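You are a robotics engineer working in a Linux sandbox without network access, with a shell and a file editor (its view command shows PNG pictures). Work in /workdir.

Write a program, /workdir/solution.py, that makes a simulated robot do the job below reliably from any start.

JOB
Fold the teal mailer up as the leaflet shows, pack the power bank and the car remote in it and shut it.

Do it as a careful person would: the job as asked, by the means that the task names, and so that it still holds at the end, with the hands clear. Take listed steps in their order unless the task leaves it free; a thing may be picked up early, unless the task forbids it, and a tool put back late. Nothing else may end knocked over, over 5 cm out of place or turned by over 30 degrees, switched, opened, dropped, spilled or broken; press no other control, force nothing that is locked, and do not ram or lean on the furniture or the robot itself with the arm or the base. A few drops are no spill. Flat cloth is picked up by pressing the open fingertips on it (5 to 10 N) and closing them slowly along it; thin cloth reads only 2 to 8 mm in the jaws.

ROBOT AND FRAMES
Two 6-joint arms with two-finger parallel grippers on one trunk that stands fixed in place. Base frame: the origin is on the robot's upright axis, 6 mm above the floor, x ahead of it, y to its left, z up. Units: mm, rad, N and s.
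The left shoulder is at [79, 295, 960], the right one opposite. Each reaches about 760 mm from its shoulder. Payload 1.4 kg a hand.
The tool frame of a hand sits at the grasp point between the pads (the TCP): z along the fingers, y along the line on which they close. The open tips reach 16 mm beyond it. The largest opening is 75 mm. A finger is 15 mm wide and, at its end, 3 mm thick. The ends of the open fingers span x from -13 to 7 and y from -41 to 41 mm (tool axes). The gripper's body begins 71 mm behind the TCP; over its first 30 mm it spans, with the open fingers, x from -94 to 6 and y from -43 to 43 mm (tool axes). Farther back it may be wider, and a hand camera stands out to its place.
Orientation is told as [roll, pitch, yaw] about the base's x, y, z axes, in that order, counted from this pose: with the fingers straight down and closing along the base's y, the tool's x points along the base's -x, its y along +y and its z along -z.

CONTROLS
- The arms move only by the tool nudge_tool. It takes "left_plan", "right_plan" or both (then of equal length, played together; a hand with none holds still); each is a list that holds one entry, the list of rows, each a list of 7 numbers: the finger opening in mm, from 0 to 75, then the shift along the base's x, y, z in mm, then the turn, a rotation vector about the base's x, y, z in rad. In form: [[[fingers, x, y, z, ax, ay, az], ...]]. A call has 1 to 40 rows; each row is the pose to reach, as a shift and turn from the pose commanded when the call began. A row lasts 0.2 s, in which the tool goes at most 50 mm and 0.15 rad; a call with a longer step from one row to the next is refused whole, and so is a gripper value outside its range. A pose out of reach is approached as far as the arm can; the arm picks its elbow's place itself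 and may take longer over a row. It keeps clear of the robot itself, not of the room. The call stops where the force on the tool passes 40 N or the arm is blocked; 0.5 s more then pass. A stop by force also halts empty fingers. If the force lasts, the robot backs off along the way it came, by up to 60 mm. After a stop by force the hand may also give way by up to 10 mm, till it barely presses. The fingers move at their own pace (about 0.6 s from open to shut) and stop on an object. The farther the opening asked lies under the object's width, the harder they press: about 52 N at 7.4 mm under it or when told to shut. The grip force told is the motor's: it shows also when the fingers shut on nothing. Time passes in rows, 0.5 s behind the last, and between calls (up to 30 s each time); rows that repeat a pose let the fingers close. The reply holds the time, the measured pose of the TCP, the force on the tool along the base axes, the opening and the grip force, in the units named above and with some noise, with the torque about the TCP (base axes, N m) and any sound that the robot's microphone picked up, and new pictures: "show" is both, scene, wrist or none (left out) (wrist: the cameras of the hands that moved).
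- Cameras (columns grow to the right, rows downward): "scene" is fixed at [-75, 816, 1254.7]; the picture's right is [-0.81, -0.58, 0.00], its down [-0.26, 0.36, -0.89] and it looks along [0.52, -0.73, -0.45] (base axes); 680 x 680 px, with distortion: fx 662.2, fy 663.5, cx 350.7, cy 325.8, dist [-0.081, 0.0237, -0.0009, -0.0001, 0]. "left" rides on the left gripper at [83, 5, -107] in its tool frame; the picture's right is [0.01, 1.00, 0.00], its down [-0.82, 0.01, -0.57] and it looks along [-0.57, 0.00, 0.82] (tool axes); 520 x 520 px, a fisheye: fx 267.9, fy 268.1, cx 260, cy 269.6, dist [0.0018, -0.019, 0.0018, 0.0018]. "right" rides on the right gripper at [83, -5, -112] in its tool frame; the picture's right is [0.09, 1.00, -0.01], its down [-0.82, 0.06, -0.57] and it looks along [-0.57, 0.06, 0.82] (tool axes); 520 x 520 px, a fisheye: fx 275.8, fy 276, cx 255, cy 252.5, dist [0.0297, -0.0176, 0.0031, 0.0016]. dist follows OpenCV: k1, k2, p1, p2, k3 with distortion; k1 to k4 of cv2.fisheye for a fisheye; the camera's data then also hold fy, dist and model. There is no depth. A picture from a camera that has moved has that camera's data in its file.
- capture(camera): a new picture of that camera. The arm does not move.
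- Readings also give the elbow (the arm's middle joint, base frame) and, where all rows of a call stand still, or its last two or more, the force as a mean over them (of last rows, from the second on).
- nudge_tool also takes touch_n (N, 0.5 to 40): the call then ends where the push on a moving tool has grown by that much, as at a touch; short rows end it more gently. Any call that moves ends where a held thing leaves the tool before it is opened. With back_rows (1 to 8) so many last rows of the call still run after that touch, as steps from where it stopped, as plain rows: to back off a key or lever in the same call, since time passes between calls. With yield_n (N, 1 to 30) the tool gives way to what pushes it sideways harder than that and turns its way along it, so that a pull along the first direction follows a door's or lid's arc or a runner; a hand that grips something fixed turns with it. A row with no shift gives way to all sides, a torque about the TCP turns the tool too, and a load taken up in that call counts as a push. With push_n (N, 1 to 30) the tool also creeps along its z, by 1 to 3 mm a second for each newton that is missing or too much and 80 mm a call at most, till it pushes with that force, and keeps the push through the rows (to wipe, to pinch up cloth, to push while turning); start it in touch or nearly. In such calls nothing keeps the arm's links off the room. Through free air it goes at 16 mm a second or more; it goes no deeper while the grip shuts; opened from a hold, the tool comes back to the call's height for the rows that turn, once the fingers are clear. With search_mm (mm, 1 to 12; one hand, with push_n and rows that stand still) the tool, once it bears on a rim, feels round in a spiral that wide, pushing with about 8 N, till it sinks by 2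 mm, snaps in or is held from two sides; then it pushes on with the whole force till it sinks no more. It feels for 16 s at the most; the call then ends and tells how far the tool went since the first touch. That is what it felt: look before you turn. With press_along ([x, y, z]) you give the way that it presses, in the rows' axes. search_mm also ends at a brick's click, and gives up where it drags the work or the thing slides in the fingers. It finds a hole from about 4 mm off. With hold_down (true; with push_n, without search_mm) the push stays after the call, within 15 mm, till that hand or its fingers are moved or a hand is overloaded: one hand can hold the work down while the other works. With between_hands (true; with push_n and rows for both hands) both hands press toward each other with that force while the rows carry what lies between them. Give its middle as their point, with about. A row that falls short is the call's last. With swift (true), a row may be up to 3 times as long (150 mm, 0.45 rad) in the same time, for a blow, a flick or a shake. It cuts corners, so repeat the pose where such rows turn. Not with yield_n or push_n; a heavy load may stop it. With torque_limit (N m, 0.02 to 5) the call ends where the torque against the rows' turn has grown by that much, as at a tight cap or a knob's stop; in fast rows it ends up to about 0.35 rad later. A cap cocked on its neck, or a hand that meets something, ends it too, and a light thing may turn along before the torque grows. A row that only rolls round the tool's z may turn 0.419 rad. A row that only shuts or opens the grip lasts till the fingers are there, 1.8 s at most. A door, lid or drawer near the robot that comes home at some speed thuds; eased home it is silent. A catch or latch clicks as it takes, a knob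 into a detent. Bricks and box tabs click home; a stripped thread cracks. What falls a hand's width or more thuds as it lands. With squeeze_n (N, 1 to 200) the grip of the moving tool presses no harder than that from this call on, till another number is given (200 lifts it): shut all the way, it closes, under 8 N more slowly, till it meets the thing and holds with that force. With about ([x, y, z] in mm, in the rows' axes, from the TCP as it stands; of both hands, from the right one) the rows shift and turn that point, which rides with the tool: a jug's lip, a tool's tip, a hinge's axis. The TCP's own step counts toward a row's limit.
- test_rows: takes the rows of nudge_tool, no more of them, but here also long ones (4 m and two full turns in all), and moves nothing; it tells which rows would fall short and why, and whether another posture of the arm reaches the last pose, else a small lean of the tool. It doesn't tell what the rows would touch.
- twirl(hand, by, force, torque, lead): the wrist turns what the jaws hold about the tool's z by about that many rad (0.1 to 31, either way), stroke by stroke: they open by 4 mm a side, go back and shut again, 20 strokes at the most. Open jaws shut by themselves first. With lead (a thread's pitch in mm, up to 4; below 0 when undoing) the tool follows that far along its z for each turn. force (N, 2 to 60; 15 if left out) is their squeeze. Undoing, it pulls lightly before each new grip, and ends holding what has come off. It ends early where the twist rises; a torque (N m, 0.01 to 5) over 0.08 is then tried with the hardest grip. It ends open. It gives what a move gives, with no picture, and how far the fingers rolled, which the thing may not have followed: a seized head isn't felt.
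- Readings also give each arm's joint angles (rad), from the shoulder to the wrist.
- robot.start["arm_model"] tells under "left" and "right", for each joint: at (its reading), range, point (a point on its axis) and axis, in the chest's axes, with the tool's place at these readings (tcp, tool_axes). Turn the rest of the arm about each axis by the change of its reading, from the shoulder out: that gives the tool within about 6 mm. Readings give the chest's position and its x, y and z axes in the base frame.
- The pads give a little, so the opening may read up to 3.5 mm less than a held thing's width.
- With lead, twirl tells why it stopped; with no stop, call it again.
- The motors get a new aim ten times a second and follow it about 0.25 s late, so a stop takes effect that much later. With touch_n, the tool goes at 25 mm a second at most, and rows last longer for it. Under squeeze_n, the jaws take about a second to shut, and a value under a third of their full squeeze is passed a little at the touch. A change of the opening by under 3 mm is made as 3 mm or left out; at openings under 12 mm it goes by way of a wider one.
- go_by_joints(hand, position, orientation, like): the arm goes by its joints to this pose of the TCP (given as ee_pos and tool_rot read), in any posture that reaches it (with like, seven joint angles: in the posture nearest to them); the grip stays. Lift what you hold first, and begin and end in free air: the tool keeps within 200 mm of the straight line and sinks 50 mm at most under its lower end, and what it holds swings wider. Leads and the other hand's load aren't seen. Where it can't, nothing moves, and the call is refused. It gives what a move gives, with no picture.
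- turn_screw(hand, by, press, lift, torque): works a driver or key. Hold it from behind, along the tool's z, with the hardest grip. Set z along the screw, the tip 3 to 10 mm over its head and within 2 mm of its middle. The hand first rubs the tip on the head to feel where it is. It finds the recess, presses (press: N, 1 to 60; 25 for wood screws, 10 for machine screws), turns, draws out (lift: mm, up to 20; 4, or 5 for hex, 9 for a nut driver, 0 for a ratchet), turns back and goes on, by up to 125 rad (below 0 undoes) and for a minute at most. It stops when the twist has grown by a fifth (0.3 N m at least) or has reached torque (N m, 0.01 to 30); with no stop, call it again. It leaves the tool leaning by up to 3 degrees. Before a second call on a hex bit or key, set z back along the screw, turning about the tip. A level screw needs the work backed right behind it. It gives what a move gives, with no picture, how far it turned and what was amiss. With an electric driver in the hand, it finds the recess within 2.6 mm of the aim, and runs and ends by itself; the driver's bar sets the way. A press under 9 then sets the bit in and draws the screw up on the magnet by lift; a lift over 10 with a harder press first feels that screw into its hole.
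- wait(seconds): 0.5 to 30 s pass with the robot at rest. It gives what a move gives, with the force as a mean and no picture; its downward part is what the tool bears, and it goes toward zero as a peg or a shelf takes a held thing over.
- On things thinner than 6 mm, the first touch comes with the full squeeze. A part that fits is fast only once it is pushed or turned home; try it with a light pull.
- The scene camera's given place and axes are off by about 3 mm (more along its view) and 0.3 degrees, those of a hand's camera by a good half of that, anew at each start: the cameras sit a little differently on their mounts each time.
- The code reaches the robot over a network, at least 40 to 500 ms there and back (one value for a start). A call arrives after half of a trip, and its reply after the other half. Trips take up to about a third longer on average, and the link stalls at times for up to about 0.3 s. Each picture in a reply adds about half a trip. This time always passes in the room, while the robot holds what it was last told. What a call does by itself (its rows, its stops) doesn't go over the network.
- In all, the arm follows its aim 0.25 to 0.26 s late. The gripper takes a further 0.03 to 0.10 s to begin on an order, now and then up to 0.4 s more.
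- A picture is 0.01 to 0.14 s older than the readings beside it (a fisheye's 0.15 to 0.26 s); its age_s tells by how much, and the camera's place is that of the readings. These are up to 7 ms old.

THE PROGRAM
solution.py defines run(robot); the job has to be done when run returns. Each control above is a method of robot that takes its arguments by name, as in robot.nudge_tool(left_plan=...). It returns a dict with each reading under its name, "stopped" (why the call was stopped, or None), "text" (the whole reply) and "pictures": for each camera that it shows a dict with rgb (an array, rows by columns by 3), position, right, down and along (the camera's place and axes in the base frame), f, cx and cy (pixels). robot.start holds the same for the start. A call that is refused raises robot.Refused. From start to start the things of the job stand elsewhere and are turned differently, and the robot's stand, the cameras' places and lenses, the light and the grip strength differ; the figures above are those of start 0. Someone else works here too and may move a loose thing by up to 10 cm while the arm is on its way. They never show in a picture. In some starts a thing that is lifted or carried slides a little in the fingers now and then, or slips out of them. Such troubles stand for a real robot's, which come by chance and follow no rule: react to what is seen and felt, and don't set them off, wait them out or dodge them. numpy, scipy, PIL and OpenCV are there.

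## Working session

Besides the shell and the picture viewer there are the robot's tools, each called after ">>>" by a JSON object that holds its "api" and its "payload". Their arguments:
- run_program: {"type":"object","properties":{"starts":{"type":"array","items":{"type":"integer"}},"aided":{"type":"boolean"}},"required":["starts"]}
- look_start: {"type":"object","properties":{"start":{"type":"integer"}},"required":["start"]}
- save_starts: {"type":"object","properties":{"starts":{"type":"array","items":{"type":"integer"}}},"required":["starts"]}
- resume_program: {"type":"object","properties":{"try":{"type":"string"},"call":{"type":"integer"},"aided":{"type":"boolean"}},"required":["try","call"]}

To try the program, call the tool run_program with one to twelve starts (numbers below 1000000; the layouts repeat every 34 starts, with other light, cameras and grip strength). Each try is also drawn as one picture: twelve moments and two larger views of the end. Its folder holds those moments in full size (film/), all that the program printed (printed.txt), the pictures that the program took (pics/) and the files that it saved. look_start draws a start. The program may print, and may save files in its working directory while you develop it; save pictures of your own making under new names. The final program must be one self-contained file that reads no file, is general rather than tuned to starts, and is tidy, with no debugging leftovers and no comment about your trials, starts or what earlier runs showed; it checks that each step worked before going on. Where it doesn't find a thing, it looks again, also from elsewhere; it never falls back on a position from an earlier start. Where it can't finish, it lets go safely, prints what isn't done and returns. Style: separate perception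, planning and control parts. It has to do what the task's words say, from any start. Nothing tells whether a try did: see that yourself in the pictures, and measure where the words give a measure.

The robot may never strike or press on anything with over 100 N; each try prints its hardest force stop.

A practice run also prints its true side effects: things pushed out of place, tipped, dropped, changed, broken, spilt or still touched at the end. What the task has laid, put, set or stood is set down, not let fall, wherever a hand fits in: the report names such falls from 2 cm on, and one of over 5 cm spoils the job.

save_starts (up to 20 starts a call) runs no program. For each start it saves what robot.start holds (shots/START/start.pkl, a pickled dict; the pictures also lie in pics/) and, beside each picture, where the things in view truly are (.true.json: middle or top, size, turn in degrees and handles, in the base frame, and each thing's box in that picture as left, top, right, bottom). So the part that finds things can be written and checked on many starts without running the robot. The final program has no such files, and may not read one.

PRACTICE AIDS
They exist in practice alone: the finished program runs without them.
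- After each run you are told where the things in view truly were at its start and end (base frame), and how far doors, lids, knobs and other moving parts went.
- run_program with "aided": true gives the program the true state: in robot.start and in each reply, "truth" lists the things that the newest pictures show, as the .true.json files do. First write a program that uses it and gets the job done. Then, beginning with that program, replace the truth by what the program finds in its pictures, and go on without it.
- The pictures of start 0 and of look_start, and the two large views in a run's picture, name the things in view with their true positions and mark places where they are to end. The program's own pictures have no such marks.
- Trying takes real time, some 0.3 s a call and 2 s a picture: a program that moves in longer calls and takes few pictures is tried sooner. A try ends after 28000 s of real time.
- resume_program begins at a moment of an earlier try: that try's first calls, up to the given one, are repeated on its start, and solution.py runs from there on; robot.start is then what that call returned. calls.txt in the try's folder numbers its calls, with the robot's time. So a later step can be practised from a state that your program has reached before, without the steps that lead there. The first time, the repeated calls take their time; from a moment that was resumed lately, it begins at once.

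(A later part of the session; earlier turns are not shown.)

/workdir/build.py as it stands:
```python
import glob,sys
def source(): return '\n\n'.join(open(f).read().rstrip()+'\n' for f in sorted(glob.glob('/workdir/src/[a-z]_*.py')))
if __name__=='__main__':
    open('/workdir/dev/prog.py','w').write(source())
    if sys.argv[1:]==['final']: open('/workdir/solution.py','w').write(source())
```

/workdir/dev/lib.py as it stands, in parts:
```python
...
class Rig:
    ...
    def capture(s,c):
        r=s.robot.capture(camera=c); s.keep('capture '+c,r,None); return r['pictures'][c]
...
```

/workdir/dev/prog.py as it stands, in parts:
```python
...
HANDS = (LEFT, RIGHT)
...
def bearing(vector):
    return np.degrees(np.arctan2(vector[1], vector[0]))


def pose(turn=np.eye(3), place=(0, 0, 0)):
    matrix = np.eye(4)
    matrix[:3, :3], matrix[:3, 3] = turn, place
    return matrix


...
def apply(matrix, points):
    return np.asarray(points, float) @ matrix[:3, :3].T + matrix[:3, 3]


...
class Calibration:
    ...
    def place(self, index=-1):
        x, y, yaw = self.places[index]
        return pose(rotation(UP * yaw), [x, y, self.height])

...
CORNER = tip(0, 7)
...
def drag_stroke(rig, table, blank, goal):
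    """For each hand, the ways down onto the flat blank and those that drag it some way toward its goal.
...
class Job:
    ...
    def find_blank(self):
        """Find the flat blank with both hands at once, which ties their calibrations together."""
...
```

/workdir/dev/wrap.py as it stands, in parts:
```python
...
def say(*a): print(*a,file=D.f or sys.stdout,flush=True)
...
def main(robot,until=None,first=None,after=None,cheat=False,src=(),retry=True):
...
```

View /workdir/runs/094_start325705/film/10_246s.png

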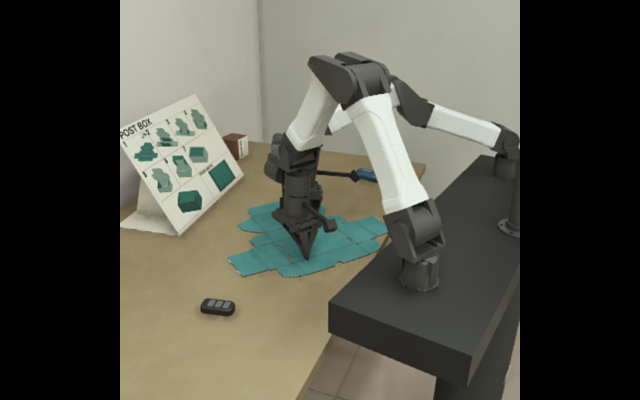

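```bash
cd /workdir && cat src/g_job.py | sed -n 330,600p
```

```text
        rig = self.rig
        for _ in attempts(self.faces_robot, 2, 'the box could not be turned'):
            frame = self.frame(self.side)
            lean = np.interp(frame.place[0, 3], (365, 490), (17, 32))
            self.rest(frame.right)
            rig.move(frame.left, *[frame.way(point, leaning(170, lean)) for point in (
                [-60, 170, 200], [-70, 100, 245], [-80, -40, 245])])
            self.hold_front(frame, lean)
            step = difference(self.facing, frame.place)
            frames = [Frame(displaced(frame.place, step * np.repeat([part ** 2, part], 3)), self.side)
                      for part in np.linspace(0, 1, 8)]
            rig.move(frame.left, *[hold_way(each, 86, 3, lean=lean) for each in frames],
                     hold_way(frames[-1], 86, lean=lean), turn=0.08)
            self.check_card(frame.left)
            self.eyes.mailer = self.eyes.mailer._replace(place=self.facing)
            self.let_go(frames[-1], lean)

    def holding(self, side, *steps):
        """Do steps on one side of the box while the other hand holds the front wall upright."""
        frame = self.frame(side)
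        self.rig.move(frame.right, aside_way(frame))
        self.hold_front(frame)
        self.rig.move(frame.left, hold_way(frame, press=6))
        for step in steps:
            step(side)
        self.let_go(self.frame(side))

    def fold_ears(self, side):
        hand = self.frame(side).right
        for s, ear in ((1, hand + ' back ear'), (-1, hand + ' front ear')):
            for _ in attempts(lambda: self.angle(ear) > 60, 3, 'the %s does not stay in' % ear, at_least=1):
                frame = self.frame(side)
                behind, fold, away = ear_ways(frame, s)
                self.eyes.expect({'back': (55, 82, 100), ear: (-50, 88, 115)})
                self.rig.move(hand, *behind)
                self.rig.move(hand, *fold, speed=12, dwell=15)
                self.rig.move(hand, *away)
                self.examine({hand: [box_watch_way(frame)]})

    def raise_side(self, side):
        rig, hand = self.rig, self.frame(side).right
        for _ in attempts(lambda: self.angle(hand + ' outer') > 30, 3, 'the %s side wall could not be raised' % hand):
            self.fold_ears(side)
            frame = self.frame(side)
            under = partial(under_side_way, frame)
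            self.eyes.expect({'back': (55, 82, 100), hand + ' outer': (0, 48, 70)})
            rig.run({frame.left: [hold_way(tipped(frame, 6, 4))], hand: [under(20, 157), under(4.4, 142)]})
            rig.move(hand, under(6, 104), speed=15)
            rig.run({frame.left: [hold_way(frame, press=6)], hand: [under(15, 100)]})
            rig.move(hand, under(35, 95, 1), under(55, 92, 1.5), under(75, 90, 2), under(90, 90, 2), under(97, 70, 3), speed=15)
            rig.move(hand, under(75, 90), under(55, 92), under(30, 95), under(22, 150), under(45, 190))
            self.examine({hand: [box_watch_way(frame)]})

    def right_back(self, side):
        for _ in range(2):
            if self.angle('back') < 87:
                frame = self.frame(side)
                self.eyes.expect({'back': (55, 88, 100)})
                self.rig.move(frame.right, *[poke_way(frame, point, -14) for point in (
                    [230, 0, 150], [220, 122, 90], [170, 122, 75], [92, 122, 80])])
                self.rig.move(frame.right, poke_way(frame, [92, 54, 80], -8), speed=12)
                self.rig.move(frame.right, *[poke_way(frame, point, -8) for point in (
                    [92, 85, 80], [220, 85, 80], [230, 0, 150])])
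                self.examine({frame.right: [box_watch_way(frame)]})

    def latch(self, frame, clicks):
        """Pinch the inner wall home, let its tabs sink in while one finger holds it there, and press until they click."""
        rig, hand, at = self.rig, frame.right, partial(side_way, frame)
        for outward in (6, 8, 10, 12):
            rig.move(hand, at(79, 28, 0, 10, jaws=0), dwell=4)
            rig.run({hand: [at(80, 26, -3, 10, [outward, 0, -4], jaws=0)],
                     frame.left: [hold_way(frame, press=6, pull=outward)]}, dwell=2)
            rig.move(hand, at(81, 26, -3, 13, [outward, 0, -4]), dwell=3)
            rig.move(hand, at(81, 16, -3, 13, [outward, 0, -6]), speed=2, dwell=2)
            rig.move(hand, at(80, 18, -2, 10, [outward, 0, -4], jaws=0), dwell=3)
            for z, press in ((16, 4), (13, 6), (10, 8), (8, 10), (6, 12)):
                if rig.clicks < clicks and rig.push(hand) < 28:
                    rig.run({hand: [at(79, z, 0, 10, DOWN * press, jaws=0)], frame.left: [hold_way(frame, press=6)]},
                            speed=3, dwell=2)
            if rig.clicks >= clicks:
                return
            rig.move(hand, at(80, 20, -2, 13, [outward / 2, 0, 0]), dwell=2)
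            rig.move(hand, at(79, 28, 0, 13), speed=4)

    def roll_side(self, side):
        rig, hand = self.rig, self.frame(side).right
        for _ in attempts(lambda: hand + ' inner' in self.eyes.locked, 4, 'the %s side wall does not latch' % hand):
            self.right_back(side)
            frame, clicks = self.frame(side), rig.clicks
            behind, upright, roll = rolling_ways(frame, self.angle(hand + ' top') + self.angle(hand + ' inner') > 30)
            self.eyes.expect({hand + ' outer': (20, 52, 90), hand + ' top': (0, 52, 90), hand + ' inner': (-10, 50, 110)})
            rig.move(hand, *behind)
            rig.move(hand, *upright, speed=15)
            for way in roll:
                rig.move(hand, way, speed=6, dwell=1)
                if rig.push(hand) > 20:
                    rig.rise([hand], 60)
                    break
            else:
                self.latch(frame, clicks + 2)
                if rig.clicks > clicks:
                    self.eyes.lock({hand + ' ' + part: angle for part, angle in LATCHED.items()})
                rig.move(hand, side_way(frame, 75, 20, 0, 20), dwell=3)
                rig.move(hand, side_way(frame, 72, 75, 0, 26, y=-30))
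            self.examine({hand: [box_watch_way(frame)]})

    # ------------------------------------------------------------ shutting

    def examine_box(self):
        self.examine({self.frame(side).right: [box_watch_way(self.frame(side))] for side in (1, -1)})

    def fold_against(self, frame, hold, ways, dwell):
        """The frame's right hand folds a flap while the left one braces the lid; where that gives way, it goes along."""
        rig, (behind, fold, away) = self.rig, ways
        in_hand = inverse(rig.true_pose(frame.left)) @ frame.place

        def taken_along(way):
            place = levelled(rig.true_pose(frame.left) @ in_hand, frame.place[2, 3])
            return way._replace(pose=place @ inverse(frame.place) @ way.pose)

        rig.move(frame.right, *behind)
        for way in fold:
            rig.run({frame.right: [taken_along(way)], frame.left: [braced(hold, way)]}, speed=12, dwell=dwell * (way is fold[-1]))
        rig.run({frame.right: [taken_along(way) for way in away], frame.left: [hold]}, speed=20)
        self.examine({frame.right: [box_watch_way(frame)]})

    def fold_wing(self, side, hold, least, end, dwell):
        wing = self.frame(side).right + ' wing'
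        for attempt in attempts(lambda: self.angle(wing) > least, 3, 'the lid\'s %s does not stay in' % wing):
            self.eyes.expect({wing: (0, least + 10, 120)})
            self.fold_against(self.frame(side), hold, wing_ways(self.frame(side), end, 3.5 + attempt), dwell)

    def fold_flaps(self):
        rig = self.rig
        self.examine_box()
        if self.angle('left wing') > 84:
            return
        frame = self.frame()
        hold = lid_grip_way(frame, opening=0, press=5)
        rig.move(LEFT, lid_grip_way(frame, 130, 50), lid_grip_way(frame, 70), squeeze_n=200)
        rig.move(LEFT, lid_grip_way(frame), speed=15)
        rig.move(LEFT, lid_grip_way(frame, opening=0), dwell=3)
        self.check_card(LEFT)
        rig.move(LEFT, hold)
        for attempt in attempts(lambda: self.angle('tuck') > 60, 3, 'the tuck flap does not stay folded'):
            self.eyes.expect({'tuck': (0, 70, 110)})
            self.fold_against(self.frame(), hold, tuck_ways(self.frame(), 5.5 + attempt), 2)
        self.fold_wing(1, hold, 60, 150, 1)
        fork = partial(fork_way, self.frame(-1))
        rig.move(RIGHT, fork(-120, 35), fork(-90, 35))
        rig.move(RIGHT, fork(-45, 35), fork(-45, 20), speed=12)
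        rig.move(RIGHT, fork(-45, 8, 0), dwell=5)
        self.check_card(RIGHT)
        rig.move(LEFT, *[lid_grip_way(frame)] * 2, lid_grip_way(frame, opening=30), dwell=2)
        rig.move(LEFT, lid_grip_way(frame, 110))
        self.eyes.expect({'right wing': (171, 172, 173)})
        self.fold_wing(-1, fork(-45, 8, 0), 84, 168, 30)
        self.eyes.expect({'right wing': (30, 102, 120)})
        rig.move(RIGHT, fork(-45, 35), dwell=2)
        rig.move(RIGHT, fork(-90, 35), fork(-150, 35))
        self.examine_box()

    def spread_wings(self):
        """Ease each wing out until it stands square, so that it will pass between the side wall and the contents."""
        for side in (1, -1):
            hand = self.frame(side).right
            for attempt in attempts(lambda: self.angle(hand + ' wing') < 97, 3, 'the %s wing stands too far in' % hand):
                spread = partial(spread_way, self.frame(side))
                self.eyes.expect({hand + ' wing': (75, 93, 115)})
                self.rig.move(hand, spread(140, -30), spread(48, -20), spread(48, 10))
                self.rig.move(hand, spread(70 + 2 * attempt, 10), speed=6, dwell=1)
                self.rig.move(hand, spread(55, 10), spread(55, -20), spread(140, -40))
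                self.examine_box()

    def check_shut(self):
        views = self.examine({self.frame(side).right: [lid_watch_way(self.frame(side))] for side in (1, -1)})
        if min(teal_above(view, self.eyes.mailer.place) for view in views) > 0.15:
            raise Trouble('the lid does not stay shut')

    def catch_tuck(self):
        """Take the lid and its tuck flap between the left hand's fingers; the lid tips forward as the flap is pressed."""
        frame, lid = self.frame(), max(0, self.angle('lid'))
        wedge = partial(wedge_way, frame)
        self.eyes.expect({'lid': (-10, lid + 5, 90), 'tuck': (40, 130, 145)})
        self.rig.move(LEFT, wedge(lid, 65, 0, 50, -170, 25, 0), wedge(lid, 65, 0, 50, 0, 20, 0), wedge(lid - 1, 68, 0, 50, lag=0))
        self.rig.move(LEFT, *[wedge(lid + more, *row) for more, *row in (
            (6, 77, 2.5, 50), (10, 88, 4, 48), (9, 105, 6, 42), (7, 124, 8))], speed=6, dwell=1)
        self.examine({RIGHT: [box_watch_way(frame)]})
        self.eyes.expect({'lid': (-10, 90, 93), 'tuck': (-40, 88, 110)})
        if self.angle('tuck') < 100:
            raise Dropped('the tuck flap slipped away')

    def shut(self):
        """Bring the lid down with the tuck flap held in, then press it home."""
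        rig, wide_open = self.rig, self.angle('lid') < 68
        if wide_open:
            self.catch_tuck()
        frame = self.frame()
        self.eyes.expect({'lid': (-10, 90, 93), 'tuck': (-40, 88, 110)})
        rig.move(RIGHT, aside_way(frame))
        if wide_open:
            rig.move(LEFT, *[wedge_way(frame, lid, 124) for lid in np.linspace(min(68, self.angle('lid') + 10), 68, 5)], speed=6)
            rig.move(LEFT, shut_way(frame, 70, 3, 35, 45), shut_way(frame, 74, 3), speed=8)
        else:
            rig.move(LEFT, shut_way(frame, 20), shut_way(frame, 60))
        rig.move(LEFT, *[shut_way(frame, *row) for row in ((80, 6), (88, 7), (90, 12), (90, 22))], speed=4, dwell=5)
        rig.move(LEFT, *[shut_way(frame, lid) for lid in (90, 85, 75, 60)], speed=6)
        rig.move(LEFT, shut_way(frame, 30), box_watch_way(self.frame(-1)))
        self.check_shut()

    # ------------------------------------------------------------ the whole

    def steps(self):
        return [
            ('find the mailer', self.survey),
            ('clear the table around it', self.clear_space),
            ('slide it into reach', self.lay_crosswise),
            ('fold up the front and the back wall', self.raise_walls),
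            ('turn the box', self.turn_to_face),
            ('fold the ears in', lambda: self.holding(self.side, self.fold_ears)),
            ('fold the first side wall', lambda: self.holding(-self.side, self.raise_side, self.roll_side)),
            ('fold the second side wall', lambda: self.holding(self.side, self.raise_side, self.roll_side)),
            ('pack the car remote and the power bank', self.pack),
            ('fold the flaps of the lid', self.fold_flaps),
            ('set its wings square', self.spread_wings),
            ('shut the lid', self.shut)]

    def persist(self, step):
        """Do a step; where it goes wrong, let go, look at how things stand and begin it again."""
        for tries_left in (2, 1, 0):
            try:
                if tries_left < 2 and self.facing is not None:
                    self.examine({hand: [overview_way(self.rig, hand, self.eyes.mailer.place)] for hand in HANDS})
                return step()
            except Trouble as trouble:
                if not tries_left:
                    raise
                print('Trying again, as', trouble)
                self.retreat()


def run(robot):
    job = Job(robot)
    steps = job.steps()
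    try:
        while steps:
            job.persist(steps[0][1])
            steps.pop(0)
        print('The mailer is folded, packed and shut.')
    except Exception as trouble:
        print('Stopped, as %s. Not done: %s.' % (trouble, '; '.join(name for name, _ in steps)))
    finally:
        job.retreat()
```

```bash
cd /workdir && cat src/a_geometry.py && cat dev/wrap.py && cat brief.sh lg.sh
```

```text
"""Fold the teal mailer, pack the power bank and the car remote in it, and shut it.

Lengths are in mm, forces in N, and angles in degrees unless they belong to a joint or a rotation vector.
"""
import contextlib
import copy
import itertools
import re
from collections import namedtuple
from functools import partial

import cv2
import numpy as np
from scipy import ndimage, spatial

LEFT, RIGHT = 'left', 'right'
HANDS = (LEFT, RIGHT)
OUTWARD = {LEFT: 1, RIGHT: -1}
UP = np.array([0.0, 0.0, 1.0])
DOWN = -UP


class Trouble(Exception):
    """A step could not be done."""


class NotSeen(Trouble):
    """The pictures do not show what was looked for."""


class Dropped(Trouble):
    """The fingers do not hold what they should."""


class Halted(Trouble):
    """A move could not be planned or did not run to its end."""


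# ================================================================ geometry

def rotation(vector):
    return cv2.Rodrigues(np.asarray(vector, float))[0]


def rotvec(matrix):
    axis = np.array([matrix[2, 1] - matrix[1, 2], matrix[0, 2] - matrix[2, 0], matrix[1, 0] - matrix[0, 1]]) / 2
    sine, cosine = np.linalg.norm(axis), (np.trace(matrix) - 1) / 2
    if cosine < -0.99:
        return cv2.Rodrigues(np.ascontiguousarray(matrix))[0].ravel()
    return axis * (np.arctan2(sine, cosine) / sine if sine > 1e-9 else 1.0)


def rx(degrees):
    return rotation([np.radians(degrees), 0, 0])


def ry(degrees):
    return rotation([0, np.radians(degrees), 0])


def rz(degrees):
    return rotation([0, 0, np.radians(degrees)])


def sin(degrees):
    return np.sin(np.radians(degrees))


def cos(degrees):
    return np.cos(np.radians(degrees))


def wrap(degrees, period=360):
    return (degrees + period / 2) % period - period / 2


def bearing(vector):
    return np.degrees(np.arctan2(vector[1], vector[0]))


def pose(turn=np.eye(3), place=(0, 0, 0)):
    matrix = np.eye(4)
    matrix[:3, :3], matrix[:3, 3] = turn, place
    return matrix


def inverse(matrix):
    return pose(matrix[:3, :3].T, -matrix[:3, :3].T @ matrix[:3, 3])


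def apply(matrix, points):
    return np.asarray(points, float) @ matrix[:3, :3].T + matrix[:3, 3]


def difference(to, start):
    """Shift and rotation vector, in the common axes, that lead from one pose to another."""
    return np.concatenate([to[:3, 3] - start[:3, 3], rotvec(to[:3, :3] @ start[:3, :3].T)])


def displaced(start, step):
    return pose(rotation(step[3:6]) @ start[:3, :3], start[:3, 3] + step[:3])


def shifted(start, shift):
    return pose(start[:3, :3], start[:3, 3] + shift)


def levelled(tilted, height):
    return pose(rz(bearing(tilted[:, 0])), [*tilted[:2, 3], height])


def leaning(azimuth, lean=0, spin=0):
    """Tool axes of a hand that leans toward an azimuth; without spin its camera is on that side."""
    return rz(azimuth) @ ry(lean) @ rz(spin) @ np.diag([1.0, -1.0, -1.0])


def tip(y=0.0, x=1.7):
    """A point on the end of the fingers, in the tool frame."""
    return np.array([x, y, 16.0])


def corners(xs, ys, zs):
    return np.array([(x, y, z) for x in xs for y in ys for z in zs], float)


# A tool pose to reach, with the finger opening and the wrench that the tool is to exert there.
Way = namedtuple('Way', 'pose opening force', defaults=(None, None))
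"""development wrapper: logs truth against estimates, saves state at step boundaries for resume"""
import prog, pickle, glob, os, sys, time, traceback, cam
from prog import *
np.set_printoptions(suppress=True,linewidth=200,precision=1)
NAMES={'front wall':'front','back wall':'back','lid':'lid','tuck flap':'tuck'}
for s_ in HANDS: NAMES.update({s_+' '+a:s_+' '+b for a,b in (('front ear','front ear'),('back ear','back ear'),('outer wall','outer'),('wall top','top'),('inner wall','inner'),('lid wing','wing'))})
def short(k): return ''.join(w[0] for w in k.split()) if ' ' in k else k
def _get(v):
    d={k:x for k,x in v.__dict__.items() if k not in ('rgb','strength','teal','clear')}; d['clear']=cv2.imencode('.png',v.clear)[1]; return d
def _set(v,d):
    _init(v,dict(d['lens'],rgb=cv2.imdecode(d['png'],1)),d['hand'],d['joints'],np.eye(4)); v.__dict__.update(d); v.clear=cv2.imdecode(d['clear'],0)
_init=View.__init__
def _new(v,p,*a): _init(v,p,*a); v.lens={k:x for k,x in p.items() if k!='rgb'}; v.png=cv2.imencode('.png',p['rgb'])[1]
View.__init__,View.__getstate__,View.__setstate__=_new,_get,_set
def _copy(v):
    o=View.__new__(View); o.__dict__.update(v.__dict__); return o
View.__copy__=_copy
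def readlog(f):
    o=[]
    with open(f,'rb') as f:
        while 1:
            try:o.append(pickle.load(f))
            except EOFError: return o
class Log: pass
D=Log(); D.n=0; D.ang={}; D.things={}; D.old={}; D.f=None
def say(*a): print(*a,file=D.f or sys.stdout,flush=True)
def keep(kind,*a):
    with open('keep.pkl','ab') as f: pickle.dump((kind,D.n,dict(D.ang),dict(D.things),*a),f)
class Spy:
    def __init__(s,robot): s.r=robot; s.start=dict(robot.start); s.Refused=robot.Refused; s.see(s.start)
    def see(s,r):
        for t in r.get('truth',[]):
            if 'now' in t: D.ang[NAMES[t['name'][12:]]]=t['now']
            else: D.things[t['name']]=t
    def __getattr__(s,k):
        def call(**a):
            r=getattr(s.r,k)(**a); D.n+=1; s.see(r)
            for l in r.get('text','').splitlines():
                if l.strip() and not re.match(r'(left|right)(_| joints allow|:| camera)|time|chest|truth|pic|taken|stops so far',l): say('   >',D.n,l[:170])
            return r
        return call
def true_place():
    m=D.things['teal mailer']; return pose(rz(m['yaw']),m['centre'])
def state():
    m=D.things.get('teal mailer'); ch={k:v for k,v in D.ang.items() if abs(v-D.old.get(k,0))>1.5}; D.old.update(ch)
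    return ('|%d %d y%d%s|'%(*m['centre'][:2],m['yaw'],' t%d'%m['tilt'] if m['tilt'] else '') if m else '')+' '.join('%s=%.0f'%(short(k),v) for k,v in ch.items())
def caller():
    f=sys._getframe(2)
    while f.f_code.co_name in ('move','run','look_from','rise','rest','tour','examine','<dictcomp>','<listcomp>','<lambda>'): f=f.f_back
    return '%s+%d'%(f.f_code.co_name,f.f_lineno-f.f_code.co_firstlineno)
_run=Rig.run
def spied(s,plans,*a,**k):
    try: _run(s,plans,*a,**k)
    finally:
        m=D.job.eyes.mailer; A=np.eye(3) if m is None else m.place[:3,:3].T; r=s.reply
        say(D.n,caller(),*['%s e%s F%s o%.0f/%.0f'%(h[0],(A@(apply(s.true_pose(h),tip())-apply(w[-1].pose,tip()))).round().astype(int),(A@r[h+'_force']).round().astype(int),r[h+'_opening'],r[h+'_grip_force']) for h,w in plans.items()],state(),*['tab %.1f %.1f'%(88.3+58*cos(o)+6.9*cos(o+t)+59*cos(o+t+i),58*sin(o)+6.9*sin(o+t)+59*sin(o+t+i)) for o,t,i in [[D.ang.get(h+' '+n,0) for n in ('outer','top','inner')] for h in list(plans)[:1]] if caller().startswith('latch')])
        with open('ord.pkl','ab') as f: pickle.dump((r['time'],D.n,s.ordered,s.jaws,s.clicks,m,D.job.eyes.items,D.ang,D.things),f)
Rig.run=spied
_follow=Eyes.follow_mailer
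def follow(s,views):
    worked=s.worked; before=s.mailer; t0=time.process_time(); ok=_follow(s,views); keep('follow',views,before,worked,s.mailer,ok,s.calibration.height)
    if D.ang:
        say('   SEEN' if ok else '   NOT SEEN','%.0fs'%(time.process_time()-t0),s.mailer.place[:2,3],'%.1f'%bearing(s.mailer.place[:,0]),*['%s=%.0f(%.0f)'%(short(k),v,D.ang.get(k,0)) for k,v in s.mailer.angles.items() if k in worked or abs(v-D.ang.get(k,0))>5])
        if D.cheat and (not ok or max(abs(v-D.ang.get(k,0)) for k,v in s.mailer.angles.items())>10):
            m=fit_mailer(views,Mailer(s.fix@true_place(),{**FLAT,**D.ang}),s.ON_TABLE,{},s.CLOSE); say('   CHEAT',m[2:]); m=m[0]
            s.mailer=Mailer(pose(rz(bearing(m.place[:,0])),[*m.place[:2,3],s.calibration.height]),m.angles); return True
    else: say('   SEEN' if ok else '   NOT SEEN',s.mailer.place[:2,3],'%.1f'%bearing(s.mailer.place[:,0]),*['%s=%.0f'%(short(k),v) for k,v in s.mailer.angles.items() if k in worked or abs(v-before.angles[k])>5])
    return ok
Eyes.follow_mailer=follow
_map=Eyes.map_table
def map_table(s,views):
    try: _map(s,views)
    finally: keep('survey',views,s.mailer.place)
    if D.things: s.fix=s.mailer.place@inverse(true_place())
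Eyes.map_table=map_table
_item=Eyes.sight_item
def sight_item(s,views,name,*a):
    ok=_item(s,views,name,*a); t=D.things.get(name); it=s.items.get(name)
    if len(views)<12: keep('item',views,name,s.mailer,ok,it)
    say('   ITEM',name,*((it.place[:2,3],round(bearing(it.place[:,0])),it.size[:2]) if ok else ['NOT SEEN']),t and (t['centre'],t['yaw'],t['size'],t['tilt']))
    return ok
Eyes.sight_item=sight_item
_cov=prog.covered_area
def cov(v,m):
    a=_cov(v,m); say('   COVERED',a,*[(k,apply(inverse(true_place()),t['centre']).round(),round(wrap(t['yaw']-D.things['teal mailer']['yaw'],180)),t['tilt'],t['size']) for k,t in D.things.items() if k in USUAL_SIZES]); return a
prog.covered_area=cov
_above=prog.teal_above
def above(*a):
    s=_above(*a); say('   ABOVE %.2f'%s); return s
prog.teal_above=above; prog.print=lambda *a: say('== SAYS',*a)
def main(robot,until=None,first=None,after=None,cheat=False,src=(),retry=True):
    D.cheat=cheat
    D.f=open('log.txt','w'); t0=time.process_time(); spy=Spy(robot); begin=0; start=os.getcwd().split('start')[-1]
    if robot.start['time']>0:
        now=robot.start['time']; tm=lambda f:float(f.split('_')[-1][:-4]); dirs=['/workdir/runs/%03d_start%s'%(k,start) for k in src]
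        f=max((f for d in dirs for f in glob.glob(d+'/state_*.pkl') if tm(f)<now+.1),key=tm)
        job,begin,D.n,D.ang,D.things=pickle.load(open(f,'rb')); g=job.rig; g.robot=spy
        later=[o for d in dirs if os.path.exists(d+'/ord.pkl') for o in readlog(d+'/ord.pkl') if tm(f)+.1<o[0]<now+.1]
        if later: _,D.n,g.ordered,g.jaws,g.clicks,job.eyes.mailer,job.eyes.items,D.ang,D.things=later[-1]; g.reply={**g.reply,**robot.start}; begin=99
    else: job=Job(spy)
    D.job=job; job.eyes.__dict__.setdefault('worked',{})
    try:
        for i,(name,step) in enumerate(job.steps()):
            if i<(begin if first is None else first): continue
            say('== step',i,name); job.persist(step) if retry else step()
            job.rig.robot=None; reply=job.rig.reply; job.rig.reply={k:v for k,v in reply.items() if k!='pictures'}
            pickle.dump((job,i+1,D.n,D.ang,D.things),open('state_%d_%d_%.1f.pkl'%(i+1,D.n,reply['time']),'wb')); job.rig.robot=spy
            if i==until: break
        if after: after(job)
        elif until is None: job.retreat()
        say('== DONE')
    except Trouble as e: say('== FAILED',type(e).__name__,e)
    except Exception: say('== CRASH',traceback.format_exc())
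    say('cpu %.0f'%(time.process_time()-t0),{short(k):round(v) for k,v in D.ang.items()})
# brief.sh RUN: per start, calls per step and anything unusual
for d in runs/$(printf %03d $1)_start*; do echo "#### $d"; awk '/^[0-9]+ /{n=$1} /^== step/{printf "%s@%s ",$3,n} /^== (SAYS|FAILED|CRASH|DONE)|NOT SEEN|passed its limit|blocked|thud|ABOVE 0.[1-9]|reach:/{printf "\n  [%s] %s\n",n,substr($0,1,130)}' $d/log.txt | grep -v '^$'; done
# lg.sh RUN START FROM_STEP [TO_STEP]
awk -v a="== step $3 " -v b="== step ${4:-99} " 'index($0,a){p=1} index($0,b){p=0} p' runs/$(printf %03d $1)_start$2/log.txt | sed -E 's/\[ +/[/g; s/  +/ /g' | awk '{ if (match($0,/\|[^|]*\|/)) { s=substr($0,RSTART,RLENGTH); if (s==l) sub(/\|[^|]*\|/,""); l=s }; print }'
```

```bash
cd /workdir && python3 build.py && cat > solution.py <<'E'
import sys; sys.path.insert(0,'/workdir/dev')
from wrap import *
def after(job):
    rig,eyes=job.rig,job.eyes
    job.find_blank()
    down,drag=drag_stroke(rig,eyes.table,eyes.mailer.place,job.crosswise)
    say('blank',eyes.mailer.place[:3,3],bearing(eyes.mailer.place[:,0]),'goal',job.crosswise[:3,3],bearing(job.crosswise[:,0]))
    for h in HANDS:
        say(h,[apply(w.pose,CORNER).round() for w in drag[h]],'az',bearing(drag[h][0].pose[:,0]),'lean',np.degrees(np.arccos(-drag[h][0].pose[2,2])))
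    rig.run(down)
    try: rig.run(drag,speed=8)
    except Halted as e:
        say('HALT',e); say(rig.reply['text'])
        for c in ('scene','left','right'): rig.robot.capture(camera=c)
def run(robot): main(robot,until=1,after=after)
E
```

```text
(no output)
```

>>> {"api": "run_program", "payload": {"starts": [325705], "aided": true}}

```text
start 325705: the program ran to its end; ended at 210 s after 121 calls; force stops 0; side effects: post box front is still touched; post box back is still touched; picture: runs/095_start325705/film.png
truly, at the start (base frame, mm): teal mailer middle [393.0, 123.0, 746.0], turned -116.0 degrees; power bank middle [560.0, -249.0, 753.0], turned -36.0 degrees; teal mailer inside top [397.0, 121.0, 748.0], turned -116.0 degrees; car remote middle [273.0, 292.0, 753.0], turned -99.0 degrees; teal mailer front wall middle [320.0, 159.0, 746.0], turned to 0.0 degrees (shut 90.0, open 0.0); teal mailer left front ear middle [368.0, 255.0, 746.0], turned to -0.0 degrees (shut 90.0, open 0.0); teal mailer left outer wall middle [445.0, 229.0, 746.0], turned to -0.0 degrees (shut 90.0, open 0.0); teal mailer left wall top middle [459.0, 258.0, 746.0], turned to 0.0 degrees (shut 90.0, open 0.0); teal mailer right front ear middle [274.0, 61.0, 746.0], turned to -0.0 degrees (shut 90.0, open 0.0); teal mailer left inner wall middle [473.0, 286.0, 746.0], turned to 0.0 degrees (shut 90.0, open 0.0); teal mailer left back ear middle [512.0, 185.0, 746.0], turned to 0.0 degrees (shut 90.0, open 0.0); teal mailer back wall middle [466.0, 87.0, 746.0], turned to -0.0 degrees (shut 90.0, open 0.0); teal mailer right outer wall middle [342.0, 17.0, 746.0], turned to -0.0 degrees (shut 90.0, open 0.0); teal mailer right wall top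 middle [327.0, -12.0, 746.0], turned to 0.0 degrees (shut 90.0, open 0.0); teal mailer right back ear middle [418.0, -9.0, 746.0], turned to 0.0 degrees (shut 90.0, open 0.0); teal mailer right inner wall middle [314.0, -40.0, 746.0], turned to 0.0 degrees (shut 90.0, open 0.0)
truly, at the end (base frame, mm): teal mailer middle [394.0, 121.0, 746.0], turned -117.0 degrees; power bank middle [486.0, -329.0, 753.0], turned -5.0 degrees; teal mailer inside top [398.0, 119.0, 748.0], turned -117.0 degrees; car remote middle [412.0, 449.0, 753.0], turned -158.0 degrees; teal mailer back wall middle [467.0, 84.0, 746.0], turned to -0.0 degrees (shut 90.0, open 0.0); teal mailer left front ear middle [372.0, 254.0, 746.0], turned to 0.0 degrees (shut 90.0, open 0.0); teal mailer right back ear middle [416.0, -12.0, 746.0], turned to 0.0 degrees (shut 90.0, open 0.0); teal mailer front wall middle [322.0, 158.0, 746.0], turned to -0.0 degrees (shut 90.0, open 0.0); teal mailer right lid wing middle [493.0, -40.0, 746.0], turned to 0.0 degrees (shut 90.0, open 0.0); teal mailer lid middle [538.0, 47.0, 746.0], turned to 0.0 degrees (shut 90.0, open 0.0); teal mailer left outer wall middle [448.0, 225.0, 746.0], turned to 0.0 degrees (shut 90.0, open 0.0); teal mailer left wall top middle [463.0, 254.0, 746.0], turned to -0.0 degrees (shut 90.0, open 0.0); teal mailer right outer wall middle [340.0, 17.0, 746.0], turned to 0.0 degrees (shut 90.0, open 0.0); teal mailer right wall top middle [325.0, -12.0, 746.0], turned to -0.0 degrees (shut 90.0, open 0.0); teal mailer left inner wall middle [477.0, 282.0, 746.0], turned to -0.0 degrees (shut 90.0, open 0.0); teal mailer left back ear middle [515.0, 180.0, 746.0], turned to 0.0 degrees (shut 90.0, open 0.0)
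truly, parts that move: teal mailer front wall turns from 90 (shut) to 0 (open) degrees: 0 at the start, 0 to 0 on the way, -0 at the end; teal mailer left front ear turns from 90 (shut) to 0 (open) degrees: -0 at the start, -0 to -0 on the way, 0 at the end; teal mailer left outer wall turns from 90 (shut) to 0 (open) degrees: -0 at the start, -0 to -0 on the way, 0 at the end; teal mailer left wall top turns from 90 (shut) to 0 (open) degrees: 0 at the start, 0 to 0 on the way, -0 at the end; teal mailer right front ear turns from 90 (shut) to 0 (open) degrees: -0 at the start, -0 to -0 on the way, -0 at the end; teal mailer left inner wall turns from 90 (shut) to 0 (open) degrees: 0 at the start, 0 to 0 on the way, -0 at the end; teal mailer left back ear turns from 90 (shut) to 0 (open) degrees: 0 at the start, 0 to 0 on the way, 0 at the end; teal mailer back wall turns from 90 (shut) to 0 (open) degrees: -0 at the start, -0 to -0 on the way, -0 at the end
```

```bash
cd /workdir && tail -45 runs/095_start325705/log.txt | cut -c1-420; ls runs/095_start325705/pics | tail -8
```

```text
   ITEM car remote [277.2 289. ] -100 [67.6 33.8] ([273.0, 292.0, 753.0], -99.0, [67.0, 33.0, 16.0], 0)
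102 reach_for+16 l e[3 0 1] F[0 0 1] o59/0 |393 123 y-116|
   ITEM car remote [277.3 290.4] -100 [67.  33.5] ([273.0, 292.0, 753.0], -99.0, [67.0, 33.0, 16.0], 0)
104 pick_up+1 l e[2 0 1] F[1 0 1] o59/0 |393 123 y-116|
105 pick_up+2 l e[ 1 -1  0] F[0 0 0] o32/54 |393 123 y-116|
106 pick_up+4 l e[ 1 -1  0] F[ 0  0 -1] o32/55 |393 123 y-116|
107 set_aside+2 l e[ 1 -2 -1] F[ 1 -1  0] o32/54 |393 123 y-116|
108 set_aside+3 l e[-1  0  1] F[0 0 4] o32/56 |393 123 y-116|
109 set_aside+5 l e[ 0  0 -1] F[0 1 0] o58/0 |393 123 y-116|
110 set_aside+7 l e[1 0 1] F[-2  1  0] o58/0 |393 123 y-116|
   ITEM car remote [419.8 440.5] -159 [66.8 33.4] ([412.0, 449.0, 753.0], -158.0, [67.0, 33.0, 16.0], 0)
112 handle+19 l e[ 2  0 -1] F[0 0 0] o58/0 |393 123 y-116|
113 clear_space+8 l e[ 2  0 -1] F[ 0 -1  0] o58/0 r e[-1  0  0] F[ 0  1 -1] o75/0 |393 123 y-116|
114 find_blank+5 l e[1 0 0] F[1 0 1] o0/41 r e[ 1 -3  0] F[ 2 -1  0] o0/39 |393 123 y-116|
blank [394.1 114.9 745.5] -117.09061793975782 goal [405.   55.  745.5] 180.0
left [array([357., 195., 746.]), array([357., 195., 746.]), array([373., 189., 746.]), array([389., 180., 746.]), array([406., 168., 746.]), array([423., 153., 746.]), array([439., 135., 746.]), array([455., 115., 746.])] az 159.13680426658516 lean 3.0000000000000444
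right [array([457.,  22., 746.]), array([457.,  22., 746.]), array([441.,   1., 746.]), array([424., -17., 746.]), array([406., -32., 746.]), array([388., -44., 746.]), array([371., -52., 746.]), array([355., -58., 746.])] az -142.22608194053706 lean 10.999999999999993
117 after+7 l e[0 0 2] F[0 0 2] o0/41 r e[ 0 -1  1] F[-4  2  0] o0/40 |393 123 y-116|
   > 118 left hand out of reach, approached as far as the arm can: row 7 (row 7: the arm would meet the other arm; short by 3.0 mm and 0.017 rad)
118 after+8 l e[ -28 -116    1] F[ 0 -4 14] o0/41 r e[-110   52   -1] F[ 0 -1 10] o0/39 |394 122 y-117|
HALT left hand out of reach, approached as far as the arm can row 7 (row 7: the arm would meet the other arm; short by 3.0 mm and 0.017 rad)
time: 209.0
left_ee_pos: [370.3, 200.4, 762.9]
left_tool_rot: [0.045, -0.014, -0.408]
left_force: [-3.5, 2.0, 13.6]
left_torque: [0.01, 0.16, 0.03]
left_opening: 0.0
left_grip_force: 41.3
left_joint angles: [0.342, 0.639, 0.0, 1.902, 0.583, 1.616, -0.066]
left_elbow: [227.0, 239.9, 1172.0]
left hand out of reach, approached as far as the arm can: row 7 (row 7: the arm would meet the other arm; short by 3.0 mm and 0.017 rad)
right_ee_pos: [453.0, 44.7, 769.1]
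right_tool_rot: [-0.003, -0.234, 0.599]
right_force: [-1.1, 0.1, 9.9]
right_torque: [0.08, 0.02, 0.03]
right_opening: 0.0
right_grip_force: 39.4
right_joint angles: [0.719, 1.169, 0.0, 0.841, 0.899, 1.602, 0.119]
right_elbow: [257.9, -126.9, 1063.1]
left joints allow a turn about the tool's z of: [0.0, -2.094]
right joints allow a turn about the tool's z of: [1.92, 0.0]
chest position: [-0.2, 0.0, 960.0]
chest axes: [[1.0, 0.0, 0.0002], [0.0, 1.0, 0.0], [-0.0002, 0.0, 1.0]]
== DONE
cpu 14 {'front': 0, 'lfe': 0, 'lo': 0, 'lt': 0, 'rfe': 0, 'li': 0, 'lbe': 0, 'back': 0, 'ro': 0, 'rt': 0, 'rbe': 0, 'ri': 0, 'lw': 0, 'rw': 0, 'lid': 0, 'tuck': 0}
142_right.json
142_right.png
146_scene.json
146_scene.png
147_left.json
147_left.png
148_right.json
148_right.png
```

```bash
cd /workdir && python3 -c "
from PIL import Image
d='runs/095_start325705/pics/'
ims=[Image.open(d+n).resize((520,520)) for n in ('146_scene.png','147_left.png','148_right.png')]
o=Image.new('RGB',(1560,520))
for i,m in enumerate(ims): o.paste(m,(520*i,0))
o.save('pics/drag_halt.png')"; cat src/b_shapes.py
```

```text
# ================================================================ shapes
# The mailer's frame has its origin in the middle of the floor panel, x to the box's right and y toward the lid.

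CARD = 3.0
WALL = 58.0
FRONT, BACK, SIDE = -52.5, 52.5, 88.3
EAR, WING, LID, TUCK, TUCK_END = 85.0, 77.5, 110.5, 212.3, 264.0

Panel = namedtuple('Panel', 'parent point axis outline')
Mailer = namedtuple('Mailer', 'place angles')


def blank_panels():
    """Each panel's parent, crease and outline in the flat blank."""
    def whole(half):
        return half + [(-x, y) for x, y in half[::-1]]

    found = {
        'floor': (None, (0, 0), (1, 0), whole([(SIDE, FRONT), (SIDE, BACK)])),
        'front': ('floor', (0, FRONT), (-1, 0),
                  whole([(3, -101), (7, -103.5), (9.2, -106.6), (10, -LID), (EAR, -LID), (EAR, FRONT)])),
        'back': ('floor', (0, BACK), (1, 0), whole([(EAR, BACK), (EAR, LID)])),
        'lid': ('back', (0, LID), (1, 0), whole([(WING, LID), (WING, TUCK)])),
        'tuck': ('lid', (0, TUCK), (1, 0),
                 whole([(72.8, TUCK), (72.8, 243), (71, 251), (67, 257.5), (61, 262), (53, TUCK_END)])),
    }
    ear = [(EAR, 55.5), (131, 55.5), (133.5, 58), (133.5, 92.2), (109, 106.8), (EAR, 108.5)]
    for name, s in ((LEFT, -1), (RIGHT, 1)):
        for part, parent, crease, outline in (
                ('front ear', 'front', EAR, [(x, -y) for x, y in ear[::-1]]),
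                ('back ear', 'back', EAR, ear),
                ('outer', 'floor', SIDE, [(SIDE, -54), (146.3, -54), (146.3, 54), (SIDE, 54)]),
                ('top', name + ' outer', 146.3, [(146.3, -50), (153.2, -50), (153.2, 50), (146.3, 50)]),
                ('inner', name + ' top', 153.2, [(153.2, -49.7), (209.2, -46.7), (209.2, 46.7), (153.2, 49.7)]),
                ('wing', 'lid', WING, [(WING, 112.5), (92, 117.2), (106, 127.6), (117.3, 141.6), (126.2, 156.3),
                                       (126.2, 188.6), (WING, 205.9)])):
            found[name + ' ' + part] = (parent, (s * crease, 0), (0, -s), [(s * x, y) for x, y in outline][::s])
    return {name: Panel(parent, np.r_[point, 0.0], np.r_[axis, 0.0], np.c_[outline, np.zeros(len(outline))])
            for name, (parent, point, axis, outline) in found.items()}


PANELS = blank_panels()
FLAT = dict.fromkeys(PANELS, 0.0)
LATCHED = {'front ear': 90, 'back ear': 90, 'outer': 90, 'top': 80, 'inner': 99}
SHUT = {**dict.fromkeys(PANELS, 90.0), 'floor': 0.0}


def unfold(mailer):
    """For each panel, the transform from the flat blank to where the panel is."""
    placed = {None: mailer.place}
    for name, panel in PANELS.items():
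        turn = rotation(panel.axis * np.radians(mailer.angles[name]))
        placed[name] = placed[panel.parent] @ pose(turn, panel.point - turn @ panel.point)
    return np.array([placed[name] for name in PANELS])


def carried(placed, owners, points):
    """Points of the flat blank, each taken along by the panel that it belongs to."""
    return np.einsum('nij,nj->ni', placed[owners, :3, :3], points) + placed[owners, :3, 3]


def hangs_on(name, crease):
    return name is not None and (name == crease or hangs_on(PANELS[name].parent, crease))


class Blank:
    """The flat blank as a raster of panel numbers, and as points on its faces and along its panels' rims."""

    CELL, HALF = 0.5, 600

    def __init__(self):
        self.raster = np.full((2 * self.HALF, 2 * self.HALF), -1, np.int16)
        rims = []
        for number, panel in enumerate(PANELS.values()):
            cv2.fillPoly(self.raster, [self.cells(panel.outline)], number)
            for start, end in zip(panel.outline, np.roll(panel.outline, -1, axis=0)):
                length = np.linalg.norm(end - start)
                along = (end - start) / length
                if length > 7:
                    rims += [(number, start + along * distance, along)
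                             for distance in np.linspace(2.5, length - 2.5, int(length / 5) + 1)]
        self.rim_owners, self.rim, self.along = map(np.array, zip(*rims))
        self.outward = np.cross(self.along, UP)
        self.creased = self.panel_at(self.rim + 0.8 * self.outward) >= 0
        grid = corners(np.arange(-210, 211, 4), np.arange(-110, 265, 4), [0])
        self.face = grid[self.panel_at(grid) >= 0]
        self.face_owners = self.panel_at(self.face)

    def cells(self, points):
        return np.clip(np.round(points[..., :2] / self.CELL) + self.HALF, 0, 2 * self.HALF - 1).astype(np.int32)

    def panel_at(self, points):
        cells = self.cells(points)
        return self.raster[cells[..., 1], cells[..., 0]]

    def first_hit(self, placed, points):
        """Where the rays from the origin through the points first meet a panel, as a share of the way to them."""
        turns = placed[:, :3, :3]
        eyes, rays = -placed[:, None, :3, 3] @ turns, points @ turns
        share = -eyes[..., 2] / (rays[..., 2] + 1e-12)
        met = self.panel_at(eyes + rays * share[..., None]) == np.arange(len(placed))[:, None]
        return np.where(met & (share > 0), share, np.inf).min(axis=0)


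BLANK = Blank()

BANK, REMOTE = 'power bank', 'car remote'
USUAL_SIZES = {BANK: np.array([92, 54, 16.0]), REMOTE: np.array([72, 36, 16.0])}
CORNER_RADII = {BANK: 4, REMOTE: 9}
HUES = {BANK: (0.3, 0.3), REMOTE: (0, 0)}  # blue and black, as logarithms of green to red and of blue to green

# An item's frame has its origin in the item's middle and x along its length.
Item = namedtuple('Item', 'name place size')


def item_hull(item):
    """Points of an item's rounded surface, as shares of its size."""
    half, radius = item.size / 2, CORNER_RADII[item.name]
    octant = np.array([half - [radius, radius, drop] + (radius - inset) * np.array([cos(angle), sin(angle), 0])
                       for angle in (0, 30, 60, 90) for inset, drop in ((0, 3), (0.9, 0.9), (3, 0))])
    return (octant[:, None] * corners(*[(-1, 1)] * 3)).reshape(-1, 3) / item.size


def mailer_parts(mailer):
    return [apply(placed, panel.outline) for placed, panel in zip(unfold(mailer), PANELS.values())]


def gripper_parts(opening):
    """Corner points of the convex parts of a gripper, in its tool frame."""
    finger = np.array([(7, 0, 16), (-4, 0, 16), (7, 3, 16), (-4, 3, 16), (7, 0, -53), (7, 21, -53), (7, 20, -41),
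                       (-55, 0, -31), (-55, 14, -31), (-55, 21, -53)]) + [0, opening / 2, 0]
    return [finger, finger * [1, -1, 1], corners((-98, 8), (-62, 62), (-42, -100))]


def wrist_parts():
    """Corner points of boxes around the wrist and the camera's boom, in the tool frame."""
    return [corners((-115, 27), (-70, 70), (-125, -270)), corners((-85, 105), (-25, 25), (-85, -135))]


def filled(part):
    """Points throughout a convex part."""
    blend = np.linspace(0, 1, 6)[:, None, None, None]
    return (part[:, None] * blend + part * (1 - blend)).reshape(-1, 3)


# Points of the gripper, its stem and its camera.
HAND = np.vstack([filled(part) for part in gripper_parts(75) + [
    corners((-80, -8), (-36, 36), (-100, -200)), corners((60, 102), (-20, 20), (-90, -132))]])


def meets_trunk(points):
    """Whether any point is at the plate that the arms stand on, or at their feet."""
    x, y, z = points.T
    return bool(((x < 180) & (np.abs(y) < 460) & (z < 900) | (np.hypot(x - 60, np.abs(y) - 300) < 85) & (z < 1000)).any())
```

View /workdir/pics/drag_halt.png

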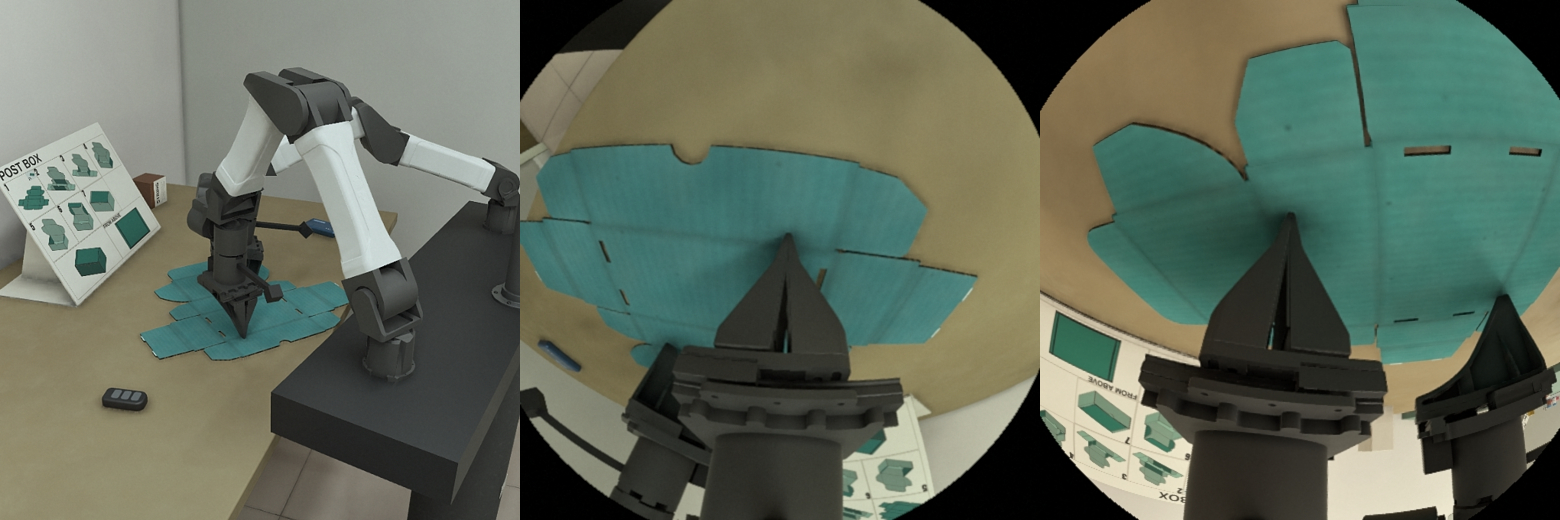

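```bash
cd /workdir && python3 -c "
from PIL import Image
d='runs/095_start325705/pics/'
Image.open(d+'146_scene.png').crop((180,70,620,480)).resize((1100,1025),Image.LANCZOS).save('pics/drag_halt2.png')"; grep -l "other arm" runs/*/log.txt | head -30; grep -c "blocked" runs/09[0-3]*/log.txt | grep -v ':0'
```

```text
runs/009_start27/log.txt
runs/010_start27/log.txt
runs/016_start27/log.txt
runs/019_start27/log.txt
runs/031_start27/log.txt
runs/053_start27/log.txt
runs/095_start325705/log.txt
```

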